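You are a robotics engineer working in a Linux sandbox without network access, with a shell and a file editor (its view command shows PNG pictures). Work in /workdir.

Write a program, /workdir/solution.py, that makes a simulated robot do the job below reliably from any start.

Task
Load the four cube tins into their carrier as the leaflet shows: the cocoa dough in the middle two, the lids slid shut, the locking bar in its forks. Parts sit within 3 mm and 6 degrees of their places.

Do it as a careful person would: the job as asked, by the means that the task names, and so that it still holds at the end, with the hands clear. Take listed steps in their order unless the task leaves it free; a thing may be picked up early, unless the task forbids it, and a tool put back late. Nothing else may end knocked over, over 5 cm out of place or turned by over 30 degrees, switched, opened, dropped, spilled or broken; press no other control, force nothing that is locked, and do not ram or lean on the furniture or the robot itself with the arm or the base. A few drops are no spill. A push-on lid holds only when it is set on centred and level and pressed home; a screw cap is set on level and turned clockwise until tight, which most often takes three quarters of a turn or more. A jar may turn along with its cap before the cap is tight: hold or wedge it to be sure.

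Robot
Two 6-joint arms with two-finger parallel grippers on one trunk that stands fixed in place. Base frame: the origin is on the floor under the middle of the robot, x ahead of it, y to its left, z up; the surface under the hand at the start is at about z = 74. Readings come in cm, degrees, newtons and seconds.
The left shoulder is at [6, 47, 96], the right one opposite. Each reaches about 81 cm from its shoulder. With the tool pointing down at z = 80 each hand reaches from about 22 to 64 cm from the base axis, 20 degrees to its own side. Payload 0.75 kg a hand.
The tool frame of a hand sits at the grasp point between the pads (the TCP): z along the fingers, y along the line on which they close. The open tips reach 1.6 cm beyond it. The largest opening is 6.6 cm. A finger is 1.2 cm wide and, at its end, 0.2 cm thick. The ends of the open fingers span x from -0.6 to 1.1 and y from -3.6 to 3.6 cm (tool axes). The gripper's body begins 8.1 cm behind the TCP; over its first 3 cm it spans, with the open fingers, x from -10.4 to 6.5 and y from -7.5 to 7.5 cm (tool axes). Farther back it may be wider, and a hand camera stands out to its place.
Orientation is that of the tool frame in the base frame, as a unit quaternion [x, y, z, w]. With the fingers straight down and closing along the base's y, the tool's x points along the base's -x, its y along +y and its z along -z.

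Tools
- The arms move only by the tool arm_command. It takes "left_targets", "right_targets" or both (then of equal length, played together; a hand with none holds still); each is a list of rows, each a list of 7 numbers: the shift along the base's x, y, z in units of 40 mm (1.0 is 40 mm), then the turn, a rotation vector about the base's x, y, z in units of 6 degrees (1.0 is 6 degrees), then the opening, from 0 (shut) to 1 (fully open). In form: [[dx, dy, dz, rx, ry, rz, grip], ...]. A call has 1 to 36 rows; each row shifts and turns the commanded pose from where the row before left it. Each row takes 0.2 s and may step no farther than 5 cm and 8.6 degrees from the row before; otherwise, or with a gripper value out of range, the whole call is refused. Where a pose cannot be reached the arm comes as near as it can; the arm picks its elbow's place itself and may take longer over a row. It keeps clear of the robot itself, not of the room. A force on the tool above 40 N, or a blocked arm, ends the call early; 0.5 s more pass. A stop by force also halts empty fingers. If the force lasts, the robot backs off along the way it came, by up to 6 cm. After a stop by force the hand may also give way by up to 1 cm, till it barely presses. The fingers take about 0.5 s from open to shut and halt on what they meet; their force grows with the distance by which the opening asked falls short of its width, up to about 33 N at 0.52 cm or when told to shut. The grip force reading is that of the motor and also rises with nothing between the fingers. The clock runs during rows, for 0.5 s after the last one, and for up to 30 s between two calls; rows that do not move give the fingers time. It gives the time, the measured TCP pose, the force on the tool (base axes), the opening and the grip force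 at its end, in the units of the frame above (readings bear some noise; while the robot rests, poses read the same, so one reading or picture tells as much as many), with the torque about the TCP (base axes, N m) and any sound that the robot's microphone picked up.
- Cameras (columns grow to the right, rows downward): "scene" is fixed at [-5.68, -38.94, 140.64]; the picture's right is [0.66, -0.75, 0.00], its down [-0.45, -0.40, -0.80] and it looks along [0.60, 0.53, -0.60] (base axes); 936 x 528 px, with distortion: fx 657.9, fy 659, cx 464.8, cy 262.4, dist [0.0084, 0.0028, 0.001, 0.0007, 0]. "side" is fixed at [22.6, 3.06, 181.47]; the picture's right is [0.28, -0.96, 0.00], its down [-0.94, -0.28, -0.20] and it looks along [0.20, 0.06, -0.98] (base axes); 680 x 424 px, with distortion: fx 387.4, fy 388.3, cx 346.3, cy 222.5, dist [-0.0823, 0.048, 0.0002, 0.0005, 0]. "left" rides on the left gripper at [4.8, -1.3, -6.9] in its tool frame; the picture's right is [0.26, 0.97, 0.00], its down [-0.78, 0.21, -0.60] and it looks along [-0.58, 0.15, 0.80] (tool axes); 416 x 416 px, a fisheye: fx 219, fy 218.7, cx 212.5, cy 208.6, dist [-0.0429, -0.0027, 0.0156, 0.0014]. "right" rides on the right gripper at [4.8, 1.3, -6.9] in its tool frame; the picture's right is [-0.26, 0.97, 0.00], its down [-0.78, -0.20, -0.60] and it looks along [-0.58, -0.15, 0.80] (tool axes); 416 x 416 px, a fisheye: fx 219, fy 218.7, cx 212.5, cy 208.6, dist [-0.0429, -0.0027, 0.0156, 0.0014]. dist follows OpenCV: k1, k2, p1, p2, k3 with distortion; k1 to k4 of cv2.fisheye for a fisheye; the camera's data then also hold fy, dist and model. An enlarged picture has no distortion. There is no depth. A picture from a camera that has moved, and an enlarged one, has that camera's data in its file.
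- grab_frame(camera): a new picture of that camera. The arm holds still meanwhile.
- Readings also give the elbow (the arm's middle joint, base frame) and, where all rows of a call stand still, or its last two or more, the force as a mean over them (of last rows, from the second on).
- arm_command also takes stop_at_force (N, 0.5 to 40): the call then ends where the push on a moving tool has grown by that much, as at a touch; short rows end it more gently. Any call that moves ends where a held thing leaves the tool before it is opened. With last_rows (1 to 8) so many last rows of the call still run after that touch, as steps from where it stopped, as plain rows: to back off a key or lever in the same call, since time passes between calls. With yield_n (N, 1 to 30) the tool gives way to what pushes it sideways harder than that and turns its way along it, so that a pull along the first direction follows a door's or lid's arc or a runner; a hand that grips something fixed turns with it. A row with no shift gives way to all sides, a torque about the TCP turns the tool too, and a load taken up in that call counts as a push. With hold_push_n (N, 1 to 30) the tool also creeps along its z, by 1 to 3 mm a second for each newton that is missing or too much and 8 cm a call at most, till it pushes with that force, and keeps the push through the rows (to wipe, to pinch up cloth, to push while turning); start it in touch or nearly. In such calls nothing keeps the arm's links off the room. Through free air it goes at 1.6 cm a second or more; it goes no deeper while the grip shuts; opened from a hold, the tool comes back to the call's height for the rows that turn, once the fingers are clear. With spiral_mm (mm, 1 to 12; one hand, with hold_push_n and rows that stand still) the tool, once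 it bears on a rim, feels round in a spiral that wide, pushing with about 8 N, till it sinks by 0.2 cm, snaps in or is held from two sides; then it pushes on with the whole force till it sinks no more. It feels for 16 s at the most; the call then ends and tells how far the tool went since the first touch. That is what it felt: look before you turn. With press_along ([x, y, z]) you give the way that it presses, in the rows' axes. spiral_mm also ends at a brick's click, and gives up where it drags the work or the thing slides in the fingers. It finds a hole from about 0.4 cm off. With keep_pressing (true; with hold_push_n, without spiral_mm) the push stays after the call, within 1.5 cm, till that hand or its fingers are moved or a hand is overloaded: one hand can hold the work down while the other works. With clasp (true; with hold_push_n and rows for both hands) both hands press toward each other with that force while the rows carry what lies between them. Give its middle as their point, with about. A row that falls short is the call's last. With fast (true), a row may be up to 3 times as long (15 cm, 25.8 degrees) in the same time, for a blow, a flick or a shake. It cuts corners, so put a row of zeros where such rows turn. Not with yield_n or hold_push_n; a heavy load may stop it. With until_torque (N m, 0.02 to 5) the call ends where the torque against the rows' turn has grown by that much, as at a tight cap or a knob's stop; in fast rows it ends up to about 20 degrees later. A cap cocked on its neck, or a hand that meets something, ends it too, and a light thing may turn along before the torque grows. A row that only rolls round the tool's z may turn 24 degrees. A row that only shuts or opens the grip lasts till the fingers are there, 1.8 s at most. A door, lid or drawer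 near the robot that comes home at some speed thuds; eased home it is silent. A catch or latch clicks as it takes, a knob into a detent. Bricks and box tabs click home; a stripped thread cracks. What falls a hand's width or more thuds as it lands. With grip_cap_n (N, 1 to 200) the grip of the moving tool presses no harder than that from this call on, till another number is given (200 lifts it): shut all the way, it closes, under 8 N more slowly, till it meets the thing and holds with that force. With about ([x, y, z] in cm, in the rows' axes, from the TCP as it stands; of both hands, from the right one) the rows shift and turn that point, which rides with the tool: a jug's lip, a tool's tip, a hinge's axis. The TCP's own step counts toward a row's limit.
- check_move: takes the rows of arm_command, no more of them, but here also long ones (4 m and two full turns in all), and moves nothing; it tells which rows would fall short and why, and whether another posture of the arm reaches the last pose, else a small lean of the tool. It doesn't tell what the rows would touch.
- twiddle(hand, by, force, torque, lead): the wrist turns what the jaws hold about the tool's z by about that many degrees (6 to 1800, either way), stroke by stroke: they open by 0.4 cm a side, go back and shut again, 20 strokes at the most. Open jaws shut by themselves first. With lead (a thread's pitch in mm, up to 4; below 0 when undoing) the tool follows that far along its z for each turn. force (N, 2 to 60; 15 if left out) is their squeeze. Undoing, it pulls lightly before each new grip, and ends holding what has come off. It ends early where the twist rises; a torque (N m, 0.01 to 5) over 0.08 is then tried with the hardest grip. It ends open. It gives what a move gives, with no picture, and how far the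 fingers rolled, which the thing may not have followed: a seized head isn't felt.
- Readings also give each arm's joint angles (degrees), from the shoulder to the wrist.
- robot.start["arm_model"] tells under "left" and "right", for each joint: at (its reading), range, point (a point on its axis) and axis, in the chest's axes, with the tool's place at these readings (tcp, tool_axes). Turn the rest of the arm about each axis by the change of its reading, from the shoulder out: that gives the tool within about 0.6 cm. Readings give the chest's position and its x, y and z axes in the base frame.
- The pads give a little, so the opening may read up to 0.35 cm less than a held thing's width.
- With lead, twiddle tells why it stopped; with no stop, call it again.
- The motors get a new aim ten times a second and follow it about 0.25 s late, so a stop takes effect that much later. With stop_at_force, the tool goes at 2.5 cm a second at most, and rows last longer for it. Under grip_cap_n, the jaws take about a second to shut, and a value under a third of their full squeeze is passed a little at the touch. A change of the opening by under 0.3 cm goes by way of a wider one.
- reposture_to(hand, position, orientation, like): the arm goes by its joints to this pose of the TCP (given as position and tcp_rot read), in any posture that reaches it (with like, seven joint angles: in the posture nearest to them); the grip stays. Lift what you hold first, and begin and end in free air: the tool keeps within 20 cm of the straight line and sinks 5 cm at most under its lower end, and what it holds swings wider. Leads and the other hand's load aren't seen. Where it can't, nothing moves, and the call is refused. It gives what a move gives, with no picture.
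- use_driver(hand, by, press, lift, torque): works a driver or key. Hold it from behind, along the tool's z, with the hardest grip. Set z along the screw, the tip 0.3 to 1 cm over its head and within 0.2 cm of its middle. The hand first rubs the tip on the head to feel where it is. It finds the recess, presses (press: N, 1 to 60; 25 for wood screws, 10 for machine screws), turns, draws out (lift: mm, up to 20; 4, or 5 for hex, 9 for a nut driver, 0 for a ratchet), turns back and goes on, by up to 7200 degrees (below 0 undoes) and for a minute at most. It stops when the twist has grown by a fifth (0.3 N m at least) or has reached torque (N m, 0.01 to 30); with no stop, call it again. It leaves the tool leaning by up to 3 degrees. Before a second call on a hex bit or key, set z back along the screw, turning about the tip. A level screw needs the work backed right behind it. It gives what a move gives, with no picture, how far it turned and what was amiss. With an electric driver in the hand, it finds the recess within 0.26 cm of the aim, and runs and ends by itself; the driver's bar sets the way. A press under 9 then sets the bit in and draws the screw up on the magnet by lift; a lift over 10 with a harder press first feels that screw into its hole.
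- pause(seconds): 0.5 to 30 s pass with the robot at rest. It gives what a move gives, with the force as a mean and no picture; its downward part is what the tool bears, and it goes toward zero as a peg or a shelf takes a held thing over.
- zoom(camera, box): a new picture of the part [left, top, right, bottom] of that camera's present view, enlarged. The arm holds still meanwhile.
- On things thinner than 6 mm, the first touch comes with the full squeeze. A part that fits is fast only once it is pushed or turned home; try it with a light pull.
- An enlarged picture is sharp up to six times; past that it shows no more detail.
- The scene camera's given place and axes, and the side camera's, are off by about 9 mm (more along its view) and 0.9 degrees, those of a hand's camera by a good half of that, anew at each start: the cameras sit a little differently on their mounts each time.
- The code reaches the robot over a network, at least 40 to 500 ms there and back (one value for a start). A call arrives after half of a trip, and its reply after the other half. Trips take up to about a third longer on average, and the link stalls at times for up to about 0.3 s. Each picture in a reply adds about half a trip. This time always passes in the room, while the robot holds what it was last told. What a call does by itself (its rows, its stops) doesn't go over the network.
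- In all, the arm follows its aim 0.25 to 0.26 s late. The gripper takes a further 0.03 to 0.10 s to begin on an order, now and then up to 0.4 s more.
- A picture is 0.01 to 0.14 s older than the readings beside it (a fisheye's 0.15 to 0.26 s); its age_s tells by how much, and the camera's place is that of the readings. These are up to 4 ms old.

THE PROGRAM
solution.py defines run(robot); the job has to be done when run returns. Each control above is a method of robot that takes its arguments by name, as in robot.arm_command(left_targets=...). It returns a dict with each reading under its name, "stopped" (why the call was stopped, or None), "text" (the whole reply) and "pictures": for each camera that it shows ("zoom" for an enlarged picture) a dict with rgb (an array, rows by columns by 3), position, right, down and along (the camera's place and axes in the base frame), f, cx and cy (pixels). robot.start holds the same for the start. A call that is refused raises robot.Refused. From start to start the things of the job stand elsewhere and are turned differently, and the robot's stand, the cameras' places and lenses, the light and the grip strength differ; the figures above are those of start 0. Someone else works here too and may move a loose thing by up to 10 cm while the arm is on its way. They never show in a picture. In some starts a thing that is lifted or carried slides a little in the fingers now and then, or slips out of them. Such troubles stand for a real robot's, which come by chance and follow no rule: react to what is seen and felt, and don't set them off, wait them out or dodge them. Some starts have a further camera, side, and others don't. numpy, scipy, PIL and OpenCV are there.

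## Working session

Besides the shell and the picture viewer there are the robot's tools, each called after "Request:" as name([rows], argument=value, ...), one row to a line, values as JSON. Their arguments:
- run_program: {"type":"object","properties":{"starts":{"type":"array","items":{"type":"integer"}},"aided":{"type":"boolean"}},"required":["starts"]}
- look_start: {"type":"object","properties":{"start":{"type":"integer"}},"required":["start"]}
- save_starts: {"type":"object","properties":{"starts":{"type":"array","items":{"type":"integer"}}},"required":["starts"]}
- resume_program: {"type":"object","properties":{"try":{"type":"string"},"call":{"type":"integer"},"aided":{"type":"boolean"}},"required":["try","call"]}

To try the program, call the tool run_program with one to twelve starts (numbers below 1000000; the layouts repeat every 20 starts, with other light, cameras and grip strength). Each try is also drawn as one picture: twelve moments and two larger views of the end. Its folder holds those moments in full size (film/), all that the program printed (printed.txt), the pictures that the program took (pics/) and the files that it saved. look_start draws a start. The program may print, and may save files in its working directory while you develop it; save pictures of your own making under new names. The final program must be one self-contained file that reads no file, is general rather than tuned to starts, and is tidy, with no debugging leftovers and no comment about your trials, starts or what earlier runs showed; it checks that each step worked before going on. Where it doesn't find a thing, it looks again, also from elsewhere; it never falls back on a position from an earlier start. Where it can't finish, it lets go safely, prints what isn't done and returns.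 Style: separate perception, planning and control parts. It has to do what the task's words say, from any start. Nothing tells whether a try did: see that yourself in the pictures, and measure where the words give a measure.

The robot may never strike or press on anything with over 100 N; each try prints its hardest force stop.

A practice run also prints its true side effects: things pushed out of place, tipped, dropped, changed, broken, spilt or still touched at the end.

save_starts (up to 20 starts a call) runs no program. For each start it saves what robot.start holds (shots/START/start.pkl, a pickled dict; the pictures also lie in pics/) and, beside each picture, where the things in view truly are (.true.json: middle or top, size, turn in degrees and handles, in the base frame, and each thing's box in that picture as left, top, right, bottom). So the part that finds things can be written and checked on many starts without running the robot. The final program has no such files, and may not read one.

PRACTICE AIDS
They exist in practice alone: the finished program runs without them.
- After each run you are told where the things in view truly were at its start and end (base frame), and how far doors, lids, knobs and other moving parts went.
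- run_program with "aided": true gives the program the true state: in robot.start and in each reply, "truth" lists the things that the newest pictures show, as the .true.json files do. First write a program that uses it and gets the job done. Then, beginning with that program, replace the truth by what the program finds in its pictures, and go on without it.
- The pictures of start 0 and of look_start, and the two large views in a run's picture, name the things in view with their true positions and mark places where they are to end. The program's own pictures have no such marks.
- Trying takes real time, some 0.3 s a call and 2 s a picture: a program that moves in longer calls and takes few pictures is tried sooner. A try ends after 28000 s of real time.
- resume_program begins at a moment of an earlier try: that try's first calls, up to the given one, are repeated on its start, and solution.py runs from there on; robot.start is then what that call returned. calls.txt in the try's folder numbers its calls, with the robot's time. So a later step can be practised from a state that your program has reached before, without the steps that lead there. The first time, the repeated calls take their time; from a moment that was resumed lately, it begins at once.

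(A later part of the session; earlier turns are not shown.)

```bash
cd /workdir && cat src/a_geom.py src/b3_sight.py
```

```text
import copy
import itertools
from collections import namedtuple

import cv2
import numpy as np
from scipy import ndimage, optimize
from scipy.spatial import ConvexHull
from scipy.spatial.transform import Rotation


# ============================================================================
# Geometry: rigid poses (4 x 4, cm), cameras, arm kinematics
# ============================================================================

def rotvec(degrees):
    return Rotation.from_rotvec(np.asarray(degrees, float), degrees=True).as_matrix()


def rot_x(angle):
    return rotvec([angle, 0, 0])


def rot_y(angle):
    return rotvec([0, angle, 0])


def rot_z(angle):
    return rotvec([0, 0, angle])


def turn_of(rotation):
    """Rotation vector (degrees) of a rotation or a pose."""
    return Rotation.from_matrix(rotation[:3, :3]).as_rotvec(degrees=True)


def pose(position=(0, 0, 0), rotation=None):
    out = np.eye(4)
    out[:3, 3] = position
    if rotation is not None:
        out[:3, :3] = rotation[:3, :3]
    return out


def inverse(frame):
    return np.linalg.inv(frame)


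def apply(frame, points):
    return np.asarray(points, float) @ frame[:3, :3].T + frame[:3, 3]


def shifted(frame, shift):
    return pose(frame[:3, 3] + shift, frame)


def raised(frame, height):
    return shifted(frame, [0, 0, height])


def yaw_of(frame):
    """The heading of a frame, told by its y axis, which is the one that parts topple about."""
    return np.degrees(np.arctan2(-frame[0, 1], frame[1, 1]))


def lean_of(frame):
    return np.degrees(np.arccos(np.clip(frame[2, 2], -1, 1)))


def wrap(angle, period=360.0):
    return (angle + period / 2) % period - period / 2


def apart(a, b):
    """Distance (cm) and angle (degrees) between two poses."""
    return np.linalg.norm(a[:3, 3] - b[:3, 3]), np.linalg.norm(turn_of(a[:3, :3] @ b[:3, :3].T))


def abreast(a, b):
    """The distance between two points as seen from above."""
    return np.hypot(a[0] - b[0], a[1] - b[1])


def difference(a, b):
    """The shift and the turn about its own origin that take pose b to pose a."""
    return np.r_[a[:3, 3] - b[:3, 3], turn_of(a[:3, :3] @ b[:3, :3].T)]


def offset(frame, change):
    return pose(frame[:3, 3] + change[:3], rotvec(change[3:]) @ frame[:3, :3])


def blend(a, b, share):
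    return offset(a, share * difference(b, a))


def unit(vectors):
    vectors = np.asarray(vectors, float)
    return vectors / np.maximum(np.linalg.norm(vectors, axis=-1, keepdims=True), 1e-12)


def tool_rotation(heading, tilt):
    """Fingers leaning by tilt from straight down toward heading, closing on a level line."""
    return rot_z(heading) @ rot_y(-tilt) @ np.diag([-1.0, 1.0, -1.0])


def angle_about(axis, a, b):
    """The turn about the axis that brings vector a nearest to vector b."""
    return np.degrees(np.arctan2(axis @ np.cross(a, b), a @ b - (a @ axis) * (b @ axis)))


class Kinematics:
    """The six turning joints of one arm, from the robot's own arm model. The last three meet in the wrist."""

    def __init__(self, model, chest):
        self.live = [i for i, axis in enumerate(model["axis"]) if np.linalg.norm(axis) > 0.5]
        self.at = np.array(model["at"], float)[self.live]
        self.limits = np.array(model["range"], float)[self.live]
        self.points = apply(chest, np.array(model["point"], float)[self.live])
        self.axes = unit(np.array(model["axis"], float)[self.live] @ chest[:3, :3].T)
        self.home = chest @ pose(model["tcp"], Rotation.from_matrix(np.array(model["tool_axes"], float).T).as_matrix())
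        self.shoulder, elbow, self.wrist = self.points[[1, 2, 4]]
        self.upper_arm, self.forearm = elbow - self.shoulder, self.wrist - elbow
        self.lengths = np.linalg.norm([self.upper_arm, self.forearm], axis=1)
        self.wrist_in_tool = apply(inverse(self.home), self.wrist)

    def forward(self, joints):
        frame = np.eye(4)
        for turn, point in zip(rotvec(self.axes * (joints - self.at)[:, None]), self.points):
            frame = frame @ pose(point - turn @ point, turn)
        return frame @ self.home

    def solve(self, goal, near=(0,) * 6):
        """The joints for a tool pose; of the wrist's two postures, the one whose roll is nearer to the given one."""
        axes, (upper, lower) = self.axes, self.lengths
        stretch = apply(goal, self.wrist_in_tool) - self.shoulder
        bend = np.degrees(np.arccos(np.clip((stretch @ stretch - upper ** 2 - lower ** 2) / (2 * upper * lower), -1, 1)))
        turns = np.zeros(6)
        turns[0] = angle_about(axes[0], self.wrist - self.shoulder, stretch)
        turns[2] = bend - angle_about(axes[2], self.upper_arm, self.forearm)
        swing, _, elbow = rotvec(axes[:3] * turns[:3, None])
        turns[1] = angle_about(axes[1], self.upper_arm + elbow @ self.forearm, swing.T @ stretch)
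        rest = (swing @ rotvec(axes[1] * turns[1]) @ elbow).T @ goal[:3, :3] @ self.home[:3, :3].T
        roll = self.at[3] + angle_about(axes[3], axes[5], rest @ axes[5])
        turns[3] = near[3] + wrap(roll - near[3], 180) - self.at[3]
        for joint, other in ((4, 5), (5, 4)):
            rest = rotvec(axes[joint - 1] * turns[joint - 1]).T @ rest
            turns[joint] = wrap(self.at[joint] + angle_about(axes[joint], axes[other], rest @ axes[other])) - self.at[joint]
        return self.at + turns

    def spare_reach(self, goal):
        """How much farther (cm) the wrist could get from the shoulder."""
        return self.lengths.sum() - np.linalg.norm(apply(goal, self.wrist_in_tool) - self.shoulder)

    def at_ease(self, joints):
        """Whether the joints are well within their ranges."""
        margins = [5, 2, 5, 40, 5, 12]
        return ((joints > self.limits[:, 0] + margins) & (joints < self.limits[:, 1] - margins)).all()

    def follow(self, frames, joints):
        """The joints all along a chain of tool poses."""
        return np.array(list(itertools.accumulate(frames, lambda near, frame: self.solve(frame, near), initial=joints))[1:])


class View:
    """One picture with its lens; frame is the camera's pose as the robot reports it."""

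    def __init__(self, picture):
        self.rgb = np.asarray(picture["rgb"])
        self.height, self.width = self.rgb.shape[:2]
        axes = np.array([picture["right"], picture["down"], picture["along"]], float).T
        self.frame = pose(picture["position"], Rotation.from_matrix(axes).as_matrix())
        self.focal = np.array([picture["f"], picture.get("fy", picture["f"])], float)
        self.centre = np.array([picture["cx"], picture["cy"]], float)
        self.dist = None if picture.get("dist") is None else np.array(picture["dist"], float)
        self.fisheye = picture.get("model") == "fisheye"
        self.tones = np.log(cv2.GaussianBlur(self.rgb.astype(np.float32), (0, 0), 0.7) + 60)
        yellow = np.log(cv2.GaussianBlur(self.rgb.astype(np.float32), (0, 0), 1.0) + 6) @ np.float32([-1.4, 2.4, -1])
        self.yellow = yellow - np.median(yellow[(self.rgb.max(2) > 60) & (np.abs(yellow) < 0.3)])

    def shows(self, pixels, border=4):
        inside = ((pixels > border) & (pixels < [self.width - border - 1, self.height - border - 1])).all(-1)
        return inside & (np.linalg.norm((pixels - self.centre) / self.focal, axis=-1) < 1.03) if self.fisheye else inside

    @staticmethod
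    def sample(image, pixels):
        return cv2.remap(image, pixels.astype(np.float32), None, cv2.INTER_LINEAR, borderMode=cv2.BORDER_REPLICATE)

    def _bend(self, theta):
        return theta * np.polyval(np.r_[self.dist[::-1], 1.0], theta ** 2)

    def _distort(self, xy):
        k1, k2, p1, p2, k3 = self.dist
        x, y = xy[..., 0], xy[..., 1]
        r2 = np.minimum(x * x + y * y, 2.0)
        gain = 1 + r2 * (k1 + r2 * (k2 + r2 * k3))
        return np.stack([x * gain + 2 * p1 * x * y + p2 * (r2 + 2 * x * x),
                         y * gain + 2 * p2 * x * y + p1 * (r2 + 2 * y * y)], -1)

    def project(self, points):
        """Pixels of points given in the camera's frame."""
        points = np.asarray(points, float)
        if self.fisheye:
            radius = np.maximum(np.hypot(points[..., :1], points[..., 1:2]), 1e-9)
            xy = points[..., :2] / radius * self._bend(np.minimum(np.arctan2(radius, points[..., 2:]), 1.5))
        else:
            xy = points[..., :2] / np.maximum(points[..., 2:], 0.05)
            if self.dist is not None:
                xy = self._distort(xy)
        return xy * self.focal + self.centre

    def rays(self, pixels):
        """Unit rays of pixels, in the camera's frame."""
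        seen = (np.asarray(pixels, float) - self.centre) / self.focal
        if self.fisheye:
            bent = np.maximum(np.linalg.norm(seen, axis=-1, keepdims=True), 1e-9)
            grid = np.linspace(0, 1.5, 600)
            theta = np.interp(bent, self._bend(grid), grid)
            return np.concatenate([seen / bent * np.sin(theta), np.cos(theta)], -1)
        xy = seen
        if self.dist is not None:
            for _ in range(8):
                xy = xy + seen - self._distort(xy)
        return unit(np.concatenate([xy, np.ones_like(xy[..., :1])], -1))


# ----------------------------------------------------------------------------
# Finding parts in a picture
# ----------------------------------------------------------------------------

Fix = namedtuple("Fix", "kind frame error support shown")
Spread = namedtuple("Spread", "x y yaw lean height", defaults=[0.5, 0.5, 3.0, 0.7, 0.3])
SURE = 0.55


def camera_mount(view, reading, width):
    """The hand camera's true pose in the tool frame, from the outlines of the fingers."""
    tips = Shape([finger_solid(side, 2.0) + [0, side * width / 2, 0] for side in (1, -1)], 0.4,
                 lambda middles: middles[:, 2] > -1.2, rounded=True)
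    shadow = copy.copy(view)
    dark = np.clip(view.rgb.max(2, keepdims=True), 45, 70).repeat(3, 2).astype(np.float32)
    shadow.tones = np.log(cv2.GaussianBlur(dark, (0, 0), 0.7))
    spread = [0.3, 0.3, 0.5, 0.4, 0.4, 0.4]

    def place(values):
        return nudge(values) @ inverse(view.frame) @ reading

    rough = [fit(tips, [(shadow, place, ())], spread, 40, [0, 0, depth, 0, 0, 0], 2.0)[0] for depth in (-0.8, 0, 0.8)]
    values, support = max((fit(tips, [(view, place, ())], spread, 4, start) for start in rough), key=lambda r: r[1])
    return inverse(place(values)), support


class Sight:
    """A hand camera's picture, with the hand's reading, the reading's likely error, and what blocks the view."""

    CELL = 0.15

    def __init__(self, view, hand):
        self.view, self.mount, self.motors, self.reading = view, hand.mount, hand.motors, hand.reading
        self.error, self.tied = hand.usual_error, False
        self.screens = [(shape, inverse(self.mount) @ frame) for shape, frame in hand.fingers()]

    @property
    def tool(self):
        return offset(self.reading, self.error)

    def camera(self, error=None):
        return offset(self.reading, self.error if error is None else error) @ self.mount

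    def tie(self, fix, frame):
        """Correct the hand's pose so that a part that was found comes to lie at the frame."""
        self.error = difference(frame @ inverse(fix.frame) @ offset(self.reading, fix.error), self.reading)
        self.tied = True

    def locate(self, kind, guess, spread=Spread(), others=(), wide=True):
        """Fit a part that stands near the guess; the hand's height and lean are corrected along with it."""
        def state(values):
            return (nudged(guess, kind.middle, [values[0], values[1], 0, 0, 0, values[2]]),
                    self.error + [0, 0, values[3], values[4], values[5], 0])

        def place(values):
            frame, error = state(values)
            return inverse(self.camera(error)) @ frame

        yaw = 0.01 if kind in ROLLS and lean_of(guess) < 45 else spread.yaw
        spreads = [spread.x, spread.y, yaw, spread.height, spread.lean, spread.lean]
        looks = [(self.view, place, self.screens + self.nearby(others))]
        values, support = search(kind.shape, looks, spreads) if wide else fit(kind.shape, looks, spreads, 6)
        return Fix(kind, *state(values), support * self.tint_match(kind, place(values), looks[0][2]),
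                   self.share_shown(kind, place(values), looks[0][2]))

    def grasped(self, kind, hold, others=()):
        """Where a part lies in the tool frame, the support for that, and whether it has slid from the given hold."""
        def place(values):
            return inverse(self.mount) @ pose(PINCH) @ nudge(values) @ pose(-PINCH) @ hold

        looks = [(self.view, place, self.screens[:2] + self.nearby(others))]
        still = fit(kind.shape, looks, [0.15, 0.1, 0.15] + ([0.1] * 3 if kind in ROLLS else [0.7, 1.0, 0.7]), 6)
        slid = max((fit(kind.shape, looks, [0.5, 0.15, 0.5, 2, 25, 2], 14, [0, 0, 0.2, 0, swing, 0])
                    for swing in range(-30, 31, 10)), key=lambda result: result[1])
        sunk = kind in ROLLS and self.share_shown(kind, place(still[0]), looks[0][2]) < 0.72
        values, support = slid if slid[1] > still[1] + (0.3 if sunk else 0.09) else still
        return self.mount @ place(values), support * self.tint_match(kind, place(values), looks[0][2]), values is slid[0]

    def share_shown(self, kind, in_camera, screens):
        points = apply(in_camera, kind.shape.middles[kind.shape.visible(inverse(in_camera)[:3, 3])[0]])
        return (self.view.shows(self.view.project(points)) & ~screened(points, screens)).mean()

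    def uncovered(self, screens):
        """A mask of the picture without the outlines of the posed shapes."""
        clear = np.ones((self.view.height, self.view.width), np.float32)
        for shape, frame in screens:
            for solid in shape.solids:
                cv2.fillConvexPoly(clear, cv2.convexHull(self.view.project(apply(frame, solid)).astype(np.int32)), 0)
        return cv2.erode(clear, np.ones((5, 5)))

    def bareness(self, points, parts):
        """For a grid of points on the table: 3 wood, 2 something else, 1 behind one of the parts, 0 not shown."""
        pixels = self.view.project(apply(inverse(self.camera()), points))
        shown = self.view.shows(pixels) & (self.view.sample(self.uncovered(self.screens), pixels) > 0.5)
        tones = self.view.sample(self.view.tones, pixels)
        shown &= (tones.max(2) > np.log(115)) & (pixels[..., 1] < 0.6 * self.view.height)
        red = tones[..., 0] - tones[..., 1]
        wood = (red > np.percentile(red[shown], 60) - 0.07) & (np.abs(self.view.sample(self.view.yellow, pixels)) < 0.12)
        behind = self.view.sample(cv2.erode(self.uncovered(self.nearby(parts)), np.ones((7, 7))), pixels) < 0.5
        return shown * np.where(behind, 1, 2 + wood)

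    def stain(self, kind, points, parts):
        """For a grid of points: 1 where the kind's tint shows though none of the parts is there, -1 where it does not."""
        pixels = self.view.project(apply(inverse(self.camera()), points))
        shown = self.view.shows(pixels) * self.view.sample(self.uncovered(self.screens), pixels)
        vacant = self.view.sample(self.uncovered(self.nearby(part for part in parts if part.kind.tint)), pixels)
        tinted = kind.tint * self.view.sample(self.view.yellow, pixels) > 0.12
        return shown * vacant * np.where(tinted, 1.0, -1.0)

    def has_spiral(self, frame):
        """Whether the picture shows the ridges of a roll's top round the frame's origin."""
        disc = np.array([rot_z(angle) @ [radius, 0, 0] for angle in range(0, 360, 20) for radius in np.linspace(0.2, 1.1, 10)])
        pixels = self.view.project(apply(inverse(self.camera()) @ frame, disc))
        greys = np.log(self.view.sample(self.view.rgb, pixels[None])[0].mean(1) + 10)
        plane = disc + [0, 0, 1]
        return np.median(np.abs(greys - plane @ np.linalg.lstsq(plane, greys, rcond=None)[0])) > 0.045

    def roughness(self, frame, others):
        """How strong the picture's edges are on a square round the frame's origin; 0 if that is not in plain view."""
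        in_camera, steps = inverse(self.camera()) @ frame, np.linspace(-1.9, 1.9, 13)
        points = apply(in_camera, box(steps, steps, [0]))
        pixels = self.view.project(points)
        shown = self.view.shows(pixels) & ~screened(points, self.screens + self.nearby(others))
        if shown.mean() < 0.95 or unit(in_camera[:3, 3]) @ in_camera[:3, 2] > -0.35:
            return 0.0
        greys = self.view.sample(self.view.tones, pixels.reshape(13, 13, 2)).mean(2)
        return np.percentile(np.abs(ndimage.laplace(greys))[1:-1, 1:-1], 92)

    def nearby(self, parts):
        return [(part.kind.shape, inverse(self.camera()) @ part.frame) for part in parts]

    def tint_match(self, kind, in_camera, screens):
        """1 where the picture has the part's tint, falling to 0 where it has another."""
        corners = kind.shape.middles
        points = apply(in_camera, 0.7 * corners + 0.3 * corners.mean(0))
        pixels = self.view.project(points)
        shown = self.view.shows(pixels) & ~screened(points, screens)
        if not kind.tint or not shown.any():
            return 1.0
        yellow = self.view.sample(self.view.yellow, pixels[None, shown])[0]
        glare = self.view.sample(self.view.rgb, pixels[None, shown])[0, :, 1] > 240
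        return float(np.clip(2 * ((kind.tint * yellow > 0.09) | (glare & (kind.tint * yellow > 0))).mean(), 0, 1))

    def find(self, kind, centre, radius, yaw=0.0, swing=180.0, most=5, lean=0.7, others=()):
        """The parts of a kind that stand within the radius of a point, the surest first."""
        fixes, spread = [], Spread(0.5 + lean / 3, 0.5 + lean / 3, 3.0, lean)
        for guess in self._spots(kind, centre, radius, yaw, min(swing, kind.period / 2), most, others):
            turns = [turn for turn in kind.turns if abs(wrap(yaw_of(guess) + turn - yaw)) <= swing + 1]
            fixes.append(max((self.locate(kind, guess @ pose(rotation=rot_z(turn)), spread, others, lean > 1)
                              for turn in turns), key=lambda fix: fix.support))
        return sorted(fixes, key=lambda fix: -fix.support)

    def _plan_view(self, kind, centre, cells, others):
        """The picture as from above at the level of the kind's outline: edge bearings, what shows, and tint."""
        steps = self.CELL * np.arange(-cells, cells + 1)
        grid = np.stack(np.meshgrid(steps, steps, [kind.level], indexing="ij"), -1)[:, :, 0] + centre
        pixels = self.view.project(apply(inverse(self.camera()), grid))
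        taller = [part for part in others if part.frame[2, 3] + part.kind.level > centre[2] + kind.level]
        shown = self.view.shows(pixels) * self.view.sample(self.uncovered(self.screens + self.nearby(taller)), pixels)
        dx, dy = np.gradient(self.view.sample(self.view.tones, pixels), axis=(0, 1))
        power = (dx * dx + dy * dy).sum(2) + EDGE_CONTRAST ** 2
        tinted = np.clip(kind.tint * self.view.sample(self.view.yellow, pixels) / 0.08 - 1, -1, 1)
        layers = np.dstack([(dy * dy - dx * dx).sum(2) / power, -2 * (dx * dy).sum(2) / power, np.ones_like(power), tinted])
        return cv2.GaussianBlur((layers * shown[..., None]).astype(np.float32), (0, 0), 1.0)

    def _spots(self, kind, centre, radius, yaw, swing, most, others):
        """Poses at which the plan view looks like the kind's outline."""
        reach, size = int(radius / self.CELL), int(kind.radius / self.CELL) + 2
        plan = self._plan_view(kind, centre, reach + size, others)
        count = int(np.radians(swing) * kind.radius / 0.45 + 0.9)
        yaws = yaw + swing * np.arange(-count, count + 1) / max(count, 1)
        scores = []
        for angle in yaws:
            cells = np.rint(kind.outline @ rot_z(angle)[:2, :2].T / self.CELL).astype(np.int32) + size
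            doubled = 2 * (kind.bearings + np.radians(angle))
            stencil = np.zeros((2 * size + 1, 2 * size + 1, 4), np.float32)
            marks = np.stack([np.cos(doubled), np.sin(doubled), np.full(len(cells), -0.2), np.zeros(len(cells))], 1)
            np.add.at(stencil, tuple(cells.T), marks / len(cells))
            inside = cv2.fillConvexPoly(np.zeros(stencil.shape[:2], np.float32), cv2.convexHull(cells[:, ::-1].copy()), 1)
            stencil[..., 3] = 0.15 * abs(kind.tint) * inside / inside.sum()
            scores.append(cv2.matchTemplate(plan, stencil, cv2.TM_CCORR))
        score, turn = np.max(scores, 0), yaws[np.argmax(scores, 0)]
        peaks = np.argwhere((score == ndimage.maximum_filter(score, 21)) & (score > (0.25 if kind.tint else 0.05)))
        peaks = sorted(map(tuple, peaks), key=lambda cell: -score[cell])[:most]
        return [pose(centre + self.CELL * np.array([i - reach, j - reach, 0]), rot_z(turn[i, j])) for i, j in peaks]


def gauge(part, spread, sights, others, quick=False):
    """Fit a part to pictures whose cameras' places are known; gives its pose and the support for it."""
    def frame_of(values):
        return nudged(part.frame, part.kind.middle, values)

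    looks = [(sight.view, lambda values, back=inverse(sight.camera()): back @ frame_of(values),
              sight.screens + sight.nearby(others)) for sight in sights]
    shape = part.kind.shape
    values, support = fit(shape, looks, spread, 14, finest=1.5) if quick else search(shape, looks, spread)
    return frame_of(values), support * sights[0].tint_match(part.kind, looks[0][1](values), looks[0][2])


def runs_through(frame, parts):
    """Whether a bar in that pose would pierce one of the parts."""
    axis = apply(frame, BAR.middle + np.linspace(*BAR_ENDS, 60))
    return (axis[:, 2] < ground(axis, parts, 0.0) - 3.0).any()


def make_out(kind, points, yaw, sights, others):
    """The pose of a part that may lie any way up at one of the points, and the support for it."""
    def evidence(result):
        frame, support = result
        if kind in ROLLS and kind.pitch_of(frame) == 90 and sights[-1].has_spiral(pose(apply(frame, kind.middle) + kind.middle)):
            support *= 0.7
        if kind is BAR and runs_through(frame, [other for other in others if other.sound]):
            support = 0.0
        edges = [Edges(sight.view, kind.shape, inverse(sight.camera()) @ frame, 3, sight.screens + sight.nearby(others))
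                 for sight in sights]
        return max(0.0, support - 0.2) * sum(found.evidence() for found in edges)

    def ranked(starts):
        return sorted((gauge(Part(kind, start), spread, sights, others, True) for start in starts), key=evidence)

    def openness(frame):
        """A tin's mouth shows inner edges, its other faces are blank, and a face that is not seen may be either."""
        seen = [sight.roughness(frame @ pose([0, 0, TIN_HEIGHT]), others) for sight in sights]
        return max(seen) or 0.2, evidence((frame, 1))

    if kind is BAR:
        turns = [rot_z(yaw) @ rot_x(rise) @ rot_y(pitch) for pitch in kind.lies for rise in (-9, 0, 9)]
        spread = np.array([0.8, 1.5, 0.5, 5, 0.5, 4])
    else:
        turns = [rot_z(turn) @ rot_y(pitch) for pitch, period in kind.lies.items() for turn in range(0, period, 30)]
        spread = np.array([1.2, 1.2, 0.4, 12, 12, 15])
    rough = ranked(kind.resting(point, height, turn) for point in points for turn in turns
                   for height in {TABLE_Z + TRAY_FLOOR, *(ground(point[None], others, margin)[0] for margin in (0, 2.5))})
    if kind is BAR:
        rough = ranked(frame @ pose([0, along, 0]) for frame, _ in rough[-3:] for along in range(-20, 21, 2))
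    frame, support = max((gauge(Part(kind, frame), 0.4 * spread, sights, others) for frame, _ in rough[-8:]), key=evidence)
    if kind is TIN:
        frame = max((frame @ pose(kind.middle, turn) @ pose(-kind.middle)
                     for turn in (*map(rot_y, range(0, 360, 90)), rot_x(90), rot_x(-90))), key=openness)
        frame = min((frame @ pose(rotation=rot_z(spin)) for spin in range(0, 360, 90)), key=lambda frame: frame[2, 0])
    if kind in ROLLS:
        ends = [frame, frame @ pose([0, 0, ROLL_HEIGHT], rot_x(180))]
        sight, end = max(itertools.product(sights, (0, 1)),
                         key=lambda view: unit(apply(inverse(ends[view[1]]), view[0].camera()[:3, 3]) - 2 * kind.middle)[2])
        frame = ends[end if sight.has_spiral(ends[end] @ pose([0, 0, ROLL_HEIGHT])) else 1 - end]
    return frame, support
```

```bash
cd /workdir && cat src/d1_arm.py src/d2_hand.py
```

```text
# ============================================================================
# Control: one arm, steered through its joints' friction
# ============================================================================

class Setback(Exception):
    """A step did not work out; it may be tried again."""


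class Arm:
    """Moves a hand to true poses.

    reading is the pose that the motors report, corrected by the joints' offsets; tool is the true pose, which differs
    from it by the error that the camera last showed.
    A joint rests anywhere within a band round its aim, so each aim is led by half of that band.
    """

    ROW_UNITS = np.array([4, 4, 4, 6, 6, 6])
    BAND = np.array([0.2, 1.6, 0.9, 0.0, 0.0, 0.0])
    RUN_UP = np.array([0.6, 1.0, 0.8, 1.0, 1.0, 1.0])
    OFFSET_SIZES = np.array([0.6, 0.6, 0.6, 2.5, 2.0, 3.0, 0.7, 0.7, 0.3, 0.3, 0.3, 0.5])
    SIGHT_NOISE = np.array([0.2, 0.2, 0.15, 0.4, 0.4, 0.4])

    def __init__(self, robot, side):
        start = robot.start
        self.robot, self.side = robot, side
        self.kinematics = Kinematics(start["arm_model"][side], pose(start["chest position"], np.array(start["chest axes"]).T))
        self.offsets, self.usual_error, self.error, self.lead, self.sag = np.zeros((5, 6))
        self.sightings = []
        self.command = self._read(start)
        self.opening = FULL_WIDTH

    def _read(self, reply):
        key = self.side + "_"
        reported = pose(reply[key + "position"], Rotation.from_quat(reply[key + "tcp_rot"]).as_matrix())
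        self.motors = self.kinematics.solve(reported, np.array(reply[key + "joint angles"])[self.kinematics.live])
        self.width = reply[key + "width"]
        return reported

    @property
    def joints(self):
        return self.motors + self.offsets

    @property
    def reading(self):
        return self.kinematics.forward(self.joints)

    @property
    def tool(self):
        return offset(self.reading, self.error)

    def calibrate(self, sights):
        """Fit the joints' offsets to the hand's poses as seen from the carrier, and correct the other pictures by them."""
        def expected(motors, values):
            return offset(self.kinematics.forward(motors + values[:6]), values[6:])

        def misses(values):
            seen = [difference(tool, expected(motors, values)) / self.SIGHT_NOISE for motors, tool in self.sightings]
            return np.r_[values / self.OFFSET_SIZES, np.ravel(seen)]

        self.sightings = (self.sightings + [(sight.motors, sight.tool) for sight in sights if sight.tied])[:8]
        values = optimize.least_squares(misses, np.zeros(12), loss="soft_l1", f_scale=2).x
        self.offsets, self.usual_error, self.error = values[:6], values[6:], values[6:]
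        for sight in sights:
            if not sight.tied:
                sight.error = difference(expected(sight.motors, values), sight.reading)

    def eased(self, goal):
        """The goal, tilted about the fingertips as far as the elbow needs to stay bent."""
        tip = apply(goal, TIP)
        axis = unit(np.cross(tip - self.kinematics.shoulder, [0, 0, 1]))
        for _ in range(12):
            lack = 1.3 - self.kinematics.spare_reach(offset(goal, -self.error))
            if lack < 0.02:
                return goal
            goal = tool_at(tip, rotvec(3 * min(lack, 3) * axis) @ goal[:3, :3])
        raise Setback(f"the {self.side} arm is too short for a move")

    def reaches(self, goal, spare=1.8):
        """Whether the hand can come down on the pose with the elbow and the wrist both bent."""
        goal = offset(goal, -self.error)
        if self.kinematics.spare_reach(goal) < spare:
            return False
        joints = self.kinematics.follow([raised(goal, height) for height in (0, 8)], np.zeros(6))
        return self.kinematics.at_ease(joints) and (joints[:, 4] > 13).all()

    def faces(self, goal):
        """Whether the hand's camera is on the shoulder's side in that pose, as when the wrist is not twisted."""
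        return goal[:3, 1] @ unit(np.cross([0, 0, 1], goal[:3, 3] - self.kinematics.shoulder)) > 0.8

    def route(self, start, end, count=25):
        """Poses from start to end: in a straight line, or by the joints where that would wind up the wrist."""
        shares = np.linspace(0, 1, count)
        line = [blend(start, end, share) for share in shares]
        joints = self.kinematics.follow([offset(frame, -self.error) for frame in line], self.joints)
        if abs(joints[-1, 3]) < 100 and np.abs(joints[:, 3]).max() < 135 and np.abs(np.diff(joints[:, 3])).max() < 15:
            return line
        last = self.kinematics.solve(offset(end, -self.error))
        return [offset(self.kinematics.forward(joints[0] + share * (last - joints[0])), self.error) for share in shares]

    def _send(self, steps, **manner):
        """Send steps (cm and degrees) as rows; gives the pose that is reported after them."""
        rows = [[*map(float, step / self.ROW_UNITS), self.opening / FULL_WIDTH] for step in steps]
        for first in range(0, len(rows), 36):
            reply = self.robot.arm_command(**{self.side + "_targets": rows[first:first + 36]}, **manner)
            reported = self._read(reply)
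            if reply["stopped"]:
                raise Setback(reply["stopped"])
        return reported

    def _play(self, aims):
        """Send the aims as rows, and one more to come to rest."""
        steps = []
        for aim in aims + aims[-1:]:
            distance, angle = apart(aim, self.command)
            count = int(max(distance / 4.5, angle / 8)) + 1
            steps += [difference(aim, self.command) / count] * count
            self.command = aim
        self._send(steps)

    def settle(self):
        """Take up the commanded pose anew, since a call that was stopped leaves it unknown."""
        self.command = self._send(np.zeros((3, 6)))
        self.lead, self.sag = np.zeros((2, 6))

    def move(self, *goals, pace=2.5, learn=1.0):
        """Go in straight lines through the goals, pace cm a row. learn is how far the move is to teach the sag."""
        aims, last, joints, lead = [], self.reading, self.joints, self.lead
        for goal in goals:
            goal = offset(self.eased(goal), -self.error)
            distance, angle = apart(goal, last)
            swing = np.abs(self.kinematics.solve(goal, joints) - joints)[:3].max()
            count = int(max(distance / pace, angle / min(7.0, 4 * pace), swing / 7)) + 1
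            for step in range(1, count + 1):
                wanted = self.kinematics.solve(blend(last, goal, step / count), joints)
                lead = np.clip(lead + (wanted - joints) / 0.15, -1, 1)
                joints = wanted
                aims.append(offset(self.kinematics.forward(joints - self.offsets + lead * self.BAND / 2), -self.sag))
            last = goal
        self._play(aims)
        self.lead = lead
        distance, angle = apart(self.reading, last)
        if distance > 4 or angle > 8:
            raise Setback(f"the {self.side} hand did not get where it was sent")
        sag = difference(self.kinematics.forward(self.motors + lead * self.BAND / 2), self.command)
        self.sag = self.sag + learn * (sag - self.sag)

    def arrive(self, goal, way=(0, 0, -1)):
        """Reach the goal with a slow run-up of every joint, so that each trails as it will on the way onward."""
        goal = self.eased(goal)
        end = offset(goal, -self.error)
        joints = self.kinematics.solve(end, self.joints)
        back = joints - self.kinematics.solve(shifted(end, 0.8 * unit(way)), joints)
        back = np.sign(back + [0.1, -0.3, 0, 0.1, 0.1, 0.1]) * np.clip(np.abs(back), self.RUN_UP, 2.0)
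        start = offset(self.kinematics.forward(joints + back), self.error)
        distance = apart(self.tool, goal)[0]
        self.move(start, *(blend(start, goal, share) for share in np.linspace(0, 1, 7)),
                  pace=max(0.8, distance / 8), learn=0.6 if distance < 1 else 1.0)

    def grip(self, opening):
        self.opening = float(np.clip(opening, 0, FULL_WIDTH))
        self._play([self.command])


REST = {"left": pose([36, 42, 98], tool_rotation(0, 10)), "right": pose([36, -30, 100], tool_rotation(20, 10))}
WATCH_POSTS = pose([-17, -12, 17], tool_rotation(25, 52)), pose([-3.5, -20.5, 17], tool_rotation(70, 38))


class Hand(Arm):
    """An arm with its camera: looks, lines up by sight, picks and lets go.

    load is the part in the fingers and hold its pose in the tool frame; way_out leads out of where the hand is engaged.
    """

    def __init__(self, robot, side, world):
        super().__init__(robot, side)
        self.world = world
        self.mount, self.mount_support = camera_mount(View(robot.start["pictures"][side]), self.reading, self.width)
        self.load = self.hold = self.steady_hold = self.picked_at = None
        self.held_width, self.way_out = 0.0, []

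    def fingers(self):
        return [(FINGERS[side], pose([0, side * self.width / 2, 0])) for side in (1, -1)]

    def look(self, other=None):
        """Take a picture, and make sure of the load in it. The other hand may be in view."""
        sight = Sight(View(self.robot.grab_frame(camera=self.side)["pictures"][self.side]), self)
        if other:
            sight.screens += [(shape, inverse(sight.camera()) @ other.tool @ frame) for shape, frame in other.fingers()]
        if self.load:
            self.load.put(self.tool @ self.hold)
            self.hold, support, slid = sight.grasped(self.load.kind, self.steady_hold, self.world.around(self.load))
            if self.width < 0.6 * self.held_width or support < 0.3:
                part, self.load = self.load, None
                raise Setback(f"the {part.kind.name} slipped out of the fingers")
            if slid:
                self.steady_hold = self.hold
            sight.screens.append((self.load.kind.shape, inverse(self.mount) @ self.hold))
        return sight

    def track(self, part):
        """Look at a part and correct where it and the hand are taken to be."""
        sight, part, spread = self.look(), part.root, Spread()
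        if part.kind is BAR:  # its edges tell little of the hand's height, and nothing of the place along it
            spread, beside = Spread(y=0.03), self.world.locate(sight, self.world.carrier, Spread(0.8, 0.8, lean=1.5))
            if beside.support > SURE and beside.shown > 0.3:
                sight.error, spread = beside.error, Spread(y=0.03, lean=0.3, height=0.05)
        fix = self.world.locate(sight, part, spread, self.load)
        if fix.support < 1.1 * SURE:
            wider = spread._replace(x=2 * spread.x, y=2 * spread.y, lean=2 * spread.lean)
            fix = max(fix, self.world.locate(sight, part, wider, self.load), key=lambda other: other.support + 0.05 * (other is fix))
        doubtful = part.kind is CARRIER and fix.support < 1.1 * SURE
        if fix.support < (0.38 if part.kind is BAR else 0.5) or (doubtful and self.world.has_shifted(sight, fix)):
            raise Setback(f"the {part.kind.name} is not where it was")
        part.put(fix.frame)
        self.error = sight.error = fix.error
        return sight

    def look_round(self, point):
        """Pictures of a spot on the table from three sides."""
        heading = angle_about(np.eye(3)[2], np.eye(3)[0], point - self.kinematics.shoulder)
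        excess = max(0, abreast(point, self.kinematics.shoulder) - 62)
        over, sights = pose([*point[:2], TABLE_Z + 15], rot_z(heading)) @ pose([-0.6 * excess, 0, 0]), []
        for aside in ([-7, 0, 0], [1, -11, 0], [1, 11, 0]):
            self.travel(over @ pose(aside, tool_rotation(0, 5)))
            sights.append(self.look())
        return sights

    def watch(self, other):
        """Pictures of the other hand's work at the carrier, tied to where that hand takes the carrier to be."""
        carrier, sights = self.world.carrier, []
        for post in sorted((carrier.frame @ post for post in WATCH_POSTS), key=lambda post: apart(post, self.tool)[0]):
            if apart(post, self.tool)[0] > 3:
                self.travel(post)
            sight = self.look(other)
            fix = max((self.world.locate(sight, carrier, Spread(size, size, 3.0, size + 0.3)) for size in (0.5, 1.2, 2.0)),
                      key=lambda fix: fix.support)
            if fix.support < 0.5:
                raise Setback(f"the {self.side} camera does not see the carrier")
            sight.tie(fix, carrier.frame)
            self.calibrate([sight])
            sights.append(sight)
        return sights

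    def placing(self, frame):
        """The tool pose that brings the load to the frame; a load that has swung may be left leaning a little."""
        for lean in range(6):
            tool = frame @ pose(rotation=rotvec(-lean * self.hold[1, :3])) @ inverse(self.hold)
            if self.kinematics.spare_reach(raised(offset(tool, -self.error), 4)) > 0.7:
                return tool
        raise Setback(f"the {self.load.kind.name} has turned too far in the fingers")

    def travel(self, goal):
        """Go to the goal over everything that stands between. A load goes gently and no higher than it must."""
        body = hand_points(self.width)
        if self.load:
            body = np.vstack([body, apply(self.hold, self.load.kind.shape.middles)])
        parts, gap = self.world.parts(self.load), 1.6 if self.load else 3.5
        path = self.route(self.eased(self.tool), self.eased(goal))
        lack = ndimage.maximum_filter1d([gap - headroom(apply(frame, body), parts, 2.0) for frame in path], 5)
        places = np.array([frame[:2, 3] for frame in path])
        lack = (lack - np.linalg.norm(places[:, None] - places, axis=2)).max(1).clip(0)
        stride = 4 if np.dot(apart(path[0], path[-1]), [1, 0.3]) < 15 else 2
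        self.move(*map(raised, path[::stride], lack[::stride]), goal, pace=1.8 if self.load else 4.0)

    def line_up(self, part, aim, within, way=(0, 0, -1)):
        """Bring the tool to the pose that aim() works out anew after each look at the part."""
        part.trusted = False
        self.travel(raised(aim(), 2.5))
        self.track(part)
        for attempt in range(7):
            self.arrive(aim() if attempt else raised(aim(), 0.3), way)
            self.track(part)
            miss = difference(self.tool, self.eased(aim()))
            if np.linalg.norm(miss * [1, 1, 0.3, 0.09, 0.06, 0.06]) < within * (1 + 0.2 * attempt):
                return
        raise Setback(f"the {self.side} hand does not line up with the {part.kind.name}")

    def lower(self, part, aim, height, within, depth, focus=(0, 0, 0)):
        """Come down on aim() from a height. If that ends off, go up and come down again, allowing for the miss.

        The miss is that of the fingertips, or of the load's point focus.
        """
        self.line_up(part, lambda: raised(aim(), height), 0.18)
        allowance = np.zeros(3)
        for attempt in range(6):
            self.move(shifted(aim(), allowance), pace=0.5, learn=0)
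            self.track(part)
            miss = apply(self.tool - aim(), apply(self.hold, focus) if self.load else TIP)
            if np.linalg.norm(miss[:2]) < within * (1 + 0.2 * attempt) and miss[2] < depth * (1 + 0.3 * attempt):
                return
            allowance -= np.clip(miss, -0.3, 0.3) * (0.8 if attempt == 0 else 0.5)
            self.move(raised(self.tool, height - miss[2]), pace=0.8, learn=0)
            self.arrive(shifted(raised(aim(), height), allowance * [1, 1, 0]))
        raise Setback(f"the {self.side} hand does not come down true on the {part.kind.name}")

    def drag(self, shift):
        """Inch the fingertips sideways while they bear on something, and then take the strain off the arm."""
        start, command = apply(self.tool, TIP), raised(self.command, -0.05)
        for _ in range(20):
            gone = (apply(self.tool, TIP) - start) * [1, 1, 0]
            if (shift - gone) @ unit(shift) < 0.05:
                break
            self._play([shifted(self.command, 0.1 * unit(1.5 * shift - gone))])
        self._play([shifted(command, gone)])

    def wipe(self, steps):
        """Draw the fingertips along the steps while the robot keeps them pressed down, and lift them."""
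        shifts = [np.zeros(3)] * 5 + list(np.repeat(steps / 2, 2, axis=0))
        self._send([np.r_[shift, 0, 0, 0] for shift in shifts], hold_push_n=4, press_along=[0, 0, -1])
        self._send([np.r_[0, 0, 0.5, 0, 0, 0]] * 8)
        self.settle()

    def touch_down(self, part, aim):
        """Line up over aim(), and inch down till the hand no longer follows."""
        self.line_up(part, lambda: raised(aim(), 1.3), 0.25)
        heights = [np.inf] * 3
        for _ in range(22):
            self._play([raised(self.command, -0.15)])
            heights.append(self.tool[2, 3] - self.eased(aim())[2, 3])
            if heights[-1] < 0.9 and heights[-4] - heights[-1] < 0.14:
                return
        raise Setback(f"the fingertips meet nothing at the {part.kind.name}")

    def press_on(self, part, spot, rotation):
        """Bear with the shut fingertips on a spot of a part."""
        self.grip(0)
        self.touch_down(part, lambda: fingertips_on(apply(part.frame, spot), rotation))

    def close_on(self, part, grasp):
        self.move(self.tool, learn=0)
        self.grip(grasp.width - 0.1 if part.kind is CARRIER else 0)
        if not max(grasp.width - 0.6, 0.3 * grasp.width) < self.width < grasp.width + 0.3:
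            raise Setback(f"the fingers did not close on the {part.kind.name}")

    def seize(self, part, grasp):
        """Come down round a part and close on it. For a bar flat on the table, the fingertips feel for the table."""
        self.grip(grasp.opening)
        if part.kind is BAR and part.middle[2] < TABLE_Z + BAR_WIDTH:
            self.touch_down(part, lambda: part.frame @ grasp.tool)
        else:
            self.lower(part, lambda: part.frame @ grasp.tool, grasp.depth + 0.5, 0.35, 0.35)
        self.close_on(part, grasp)

    def take_up(self, part, grasp):
        hold = inverse(self.tool) @ part.frame
        hold[1, 3] -= apply(hold @ grasp.tool, TIP)[1]
        self.load, self.held_width, self.picked_at, self.way_out = part, self.width, part.frame, []
        self.hold = self.steady_hold = hold @ grasp.tipping

    def pick(self, part, grasp):
        part.sound = False
        self.seize(part, grasp)
        self.take_up(part, grasp)
        self.move(raised(self.tool, 2.0), pace=0.8)
        self.look()
        self.steady_hold = self.hold

    def take_from(self, other, grasp):
        """Take over what the other hand holds out."""
        def short_of(back):
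            return part.frame @ grasp.tool @ pose([0, 0, -back])

        part = other.load
        other.look()
        part.put(other.tool @ other.hold)
        self.grip(grasp.opening + 1.5)
        self.move(short_of(12), short_of(7))
        self.way_out = [short_of(12)]
        for back in (4.5, 2.5, 1.0):
            self.arrive(short_of(back), self.tool[:3, 2])
            frame, support = gauge(part, [0.8, 0.1, 0.8, 2, 2, 2], [self.look(other)], [])
            if support < 0.4:
                raise Setback(f"the {self.side} camera does not see the {part.kind.name}")
            part.put(frame)
        self.move(short_of(0), pace=0.5, learn=0)
        self.close_on(part, grasp)
        self.take_up(part, grasp)
        other.load, other.way_out = None, [other.tool @ pose([0, 0, -12])]
        other.withdraw()

    def slide(self, part, grasp, shift, lift=0.0):
        """Draw a part along by the shift, a pose in its own frame."""
        self.seize(part, grasp)
        place = part.frame @ shift
        self.move(raised(place @ inverse(part.frame) @ self.tool, lift), pace=0.3, learn=0)
        part.put(place, part.base)
        self.let_go(1.5, (0, 0, 6.0))

    def let_go(self, gap, away=(0, 0, 4.0)):
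        """Open by the gap and withdraw."""
        self.load, self.way_out = None, []
        self.grip(self.width + gap)
        if gap < 0.6 and self.width < self.opening - 0.1:
            self.grip(self.opening - 0.35)
        self.move(raised(self.tool, 2.5), shifted(self.tool, away), pace=0.8)

    def set_down(self, place):
        part = self.load
        self.travel(raised(place @ inverse(self.hold), 2.5))
        self.look()
        self.arrive(raised(place @ inverse(self.hold), 1.2))
        self.move(raised(place @ inverse(self.hold), -0.1), pace=0.5, learn=0)
        part.put(place)
        self.let_go(2.0)

    def withdraw(self):
        """Put back what the hand holds, and bring it clear."""
        self.settle()
        if self.load:
            self.look()
        elif self.opening < self.width - 0.1:
            self.grip(self.width + (2.0 if self.way_out else 0.8))
        while self.way_out:
            self.move(self.way_out.pop(), pace=0.4, learn=0)
        if self.load:
            self.set_down(choose_parking(self, self.world))
        self.move(raised(self.tool, max(0, TABLE_Z + 14 - self.tool[2, 3])), pace=1.5)
        self.travel(REST[self.side])
        self.grip(FULL_WIDTH)
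```

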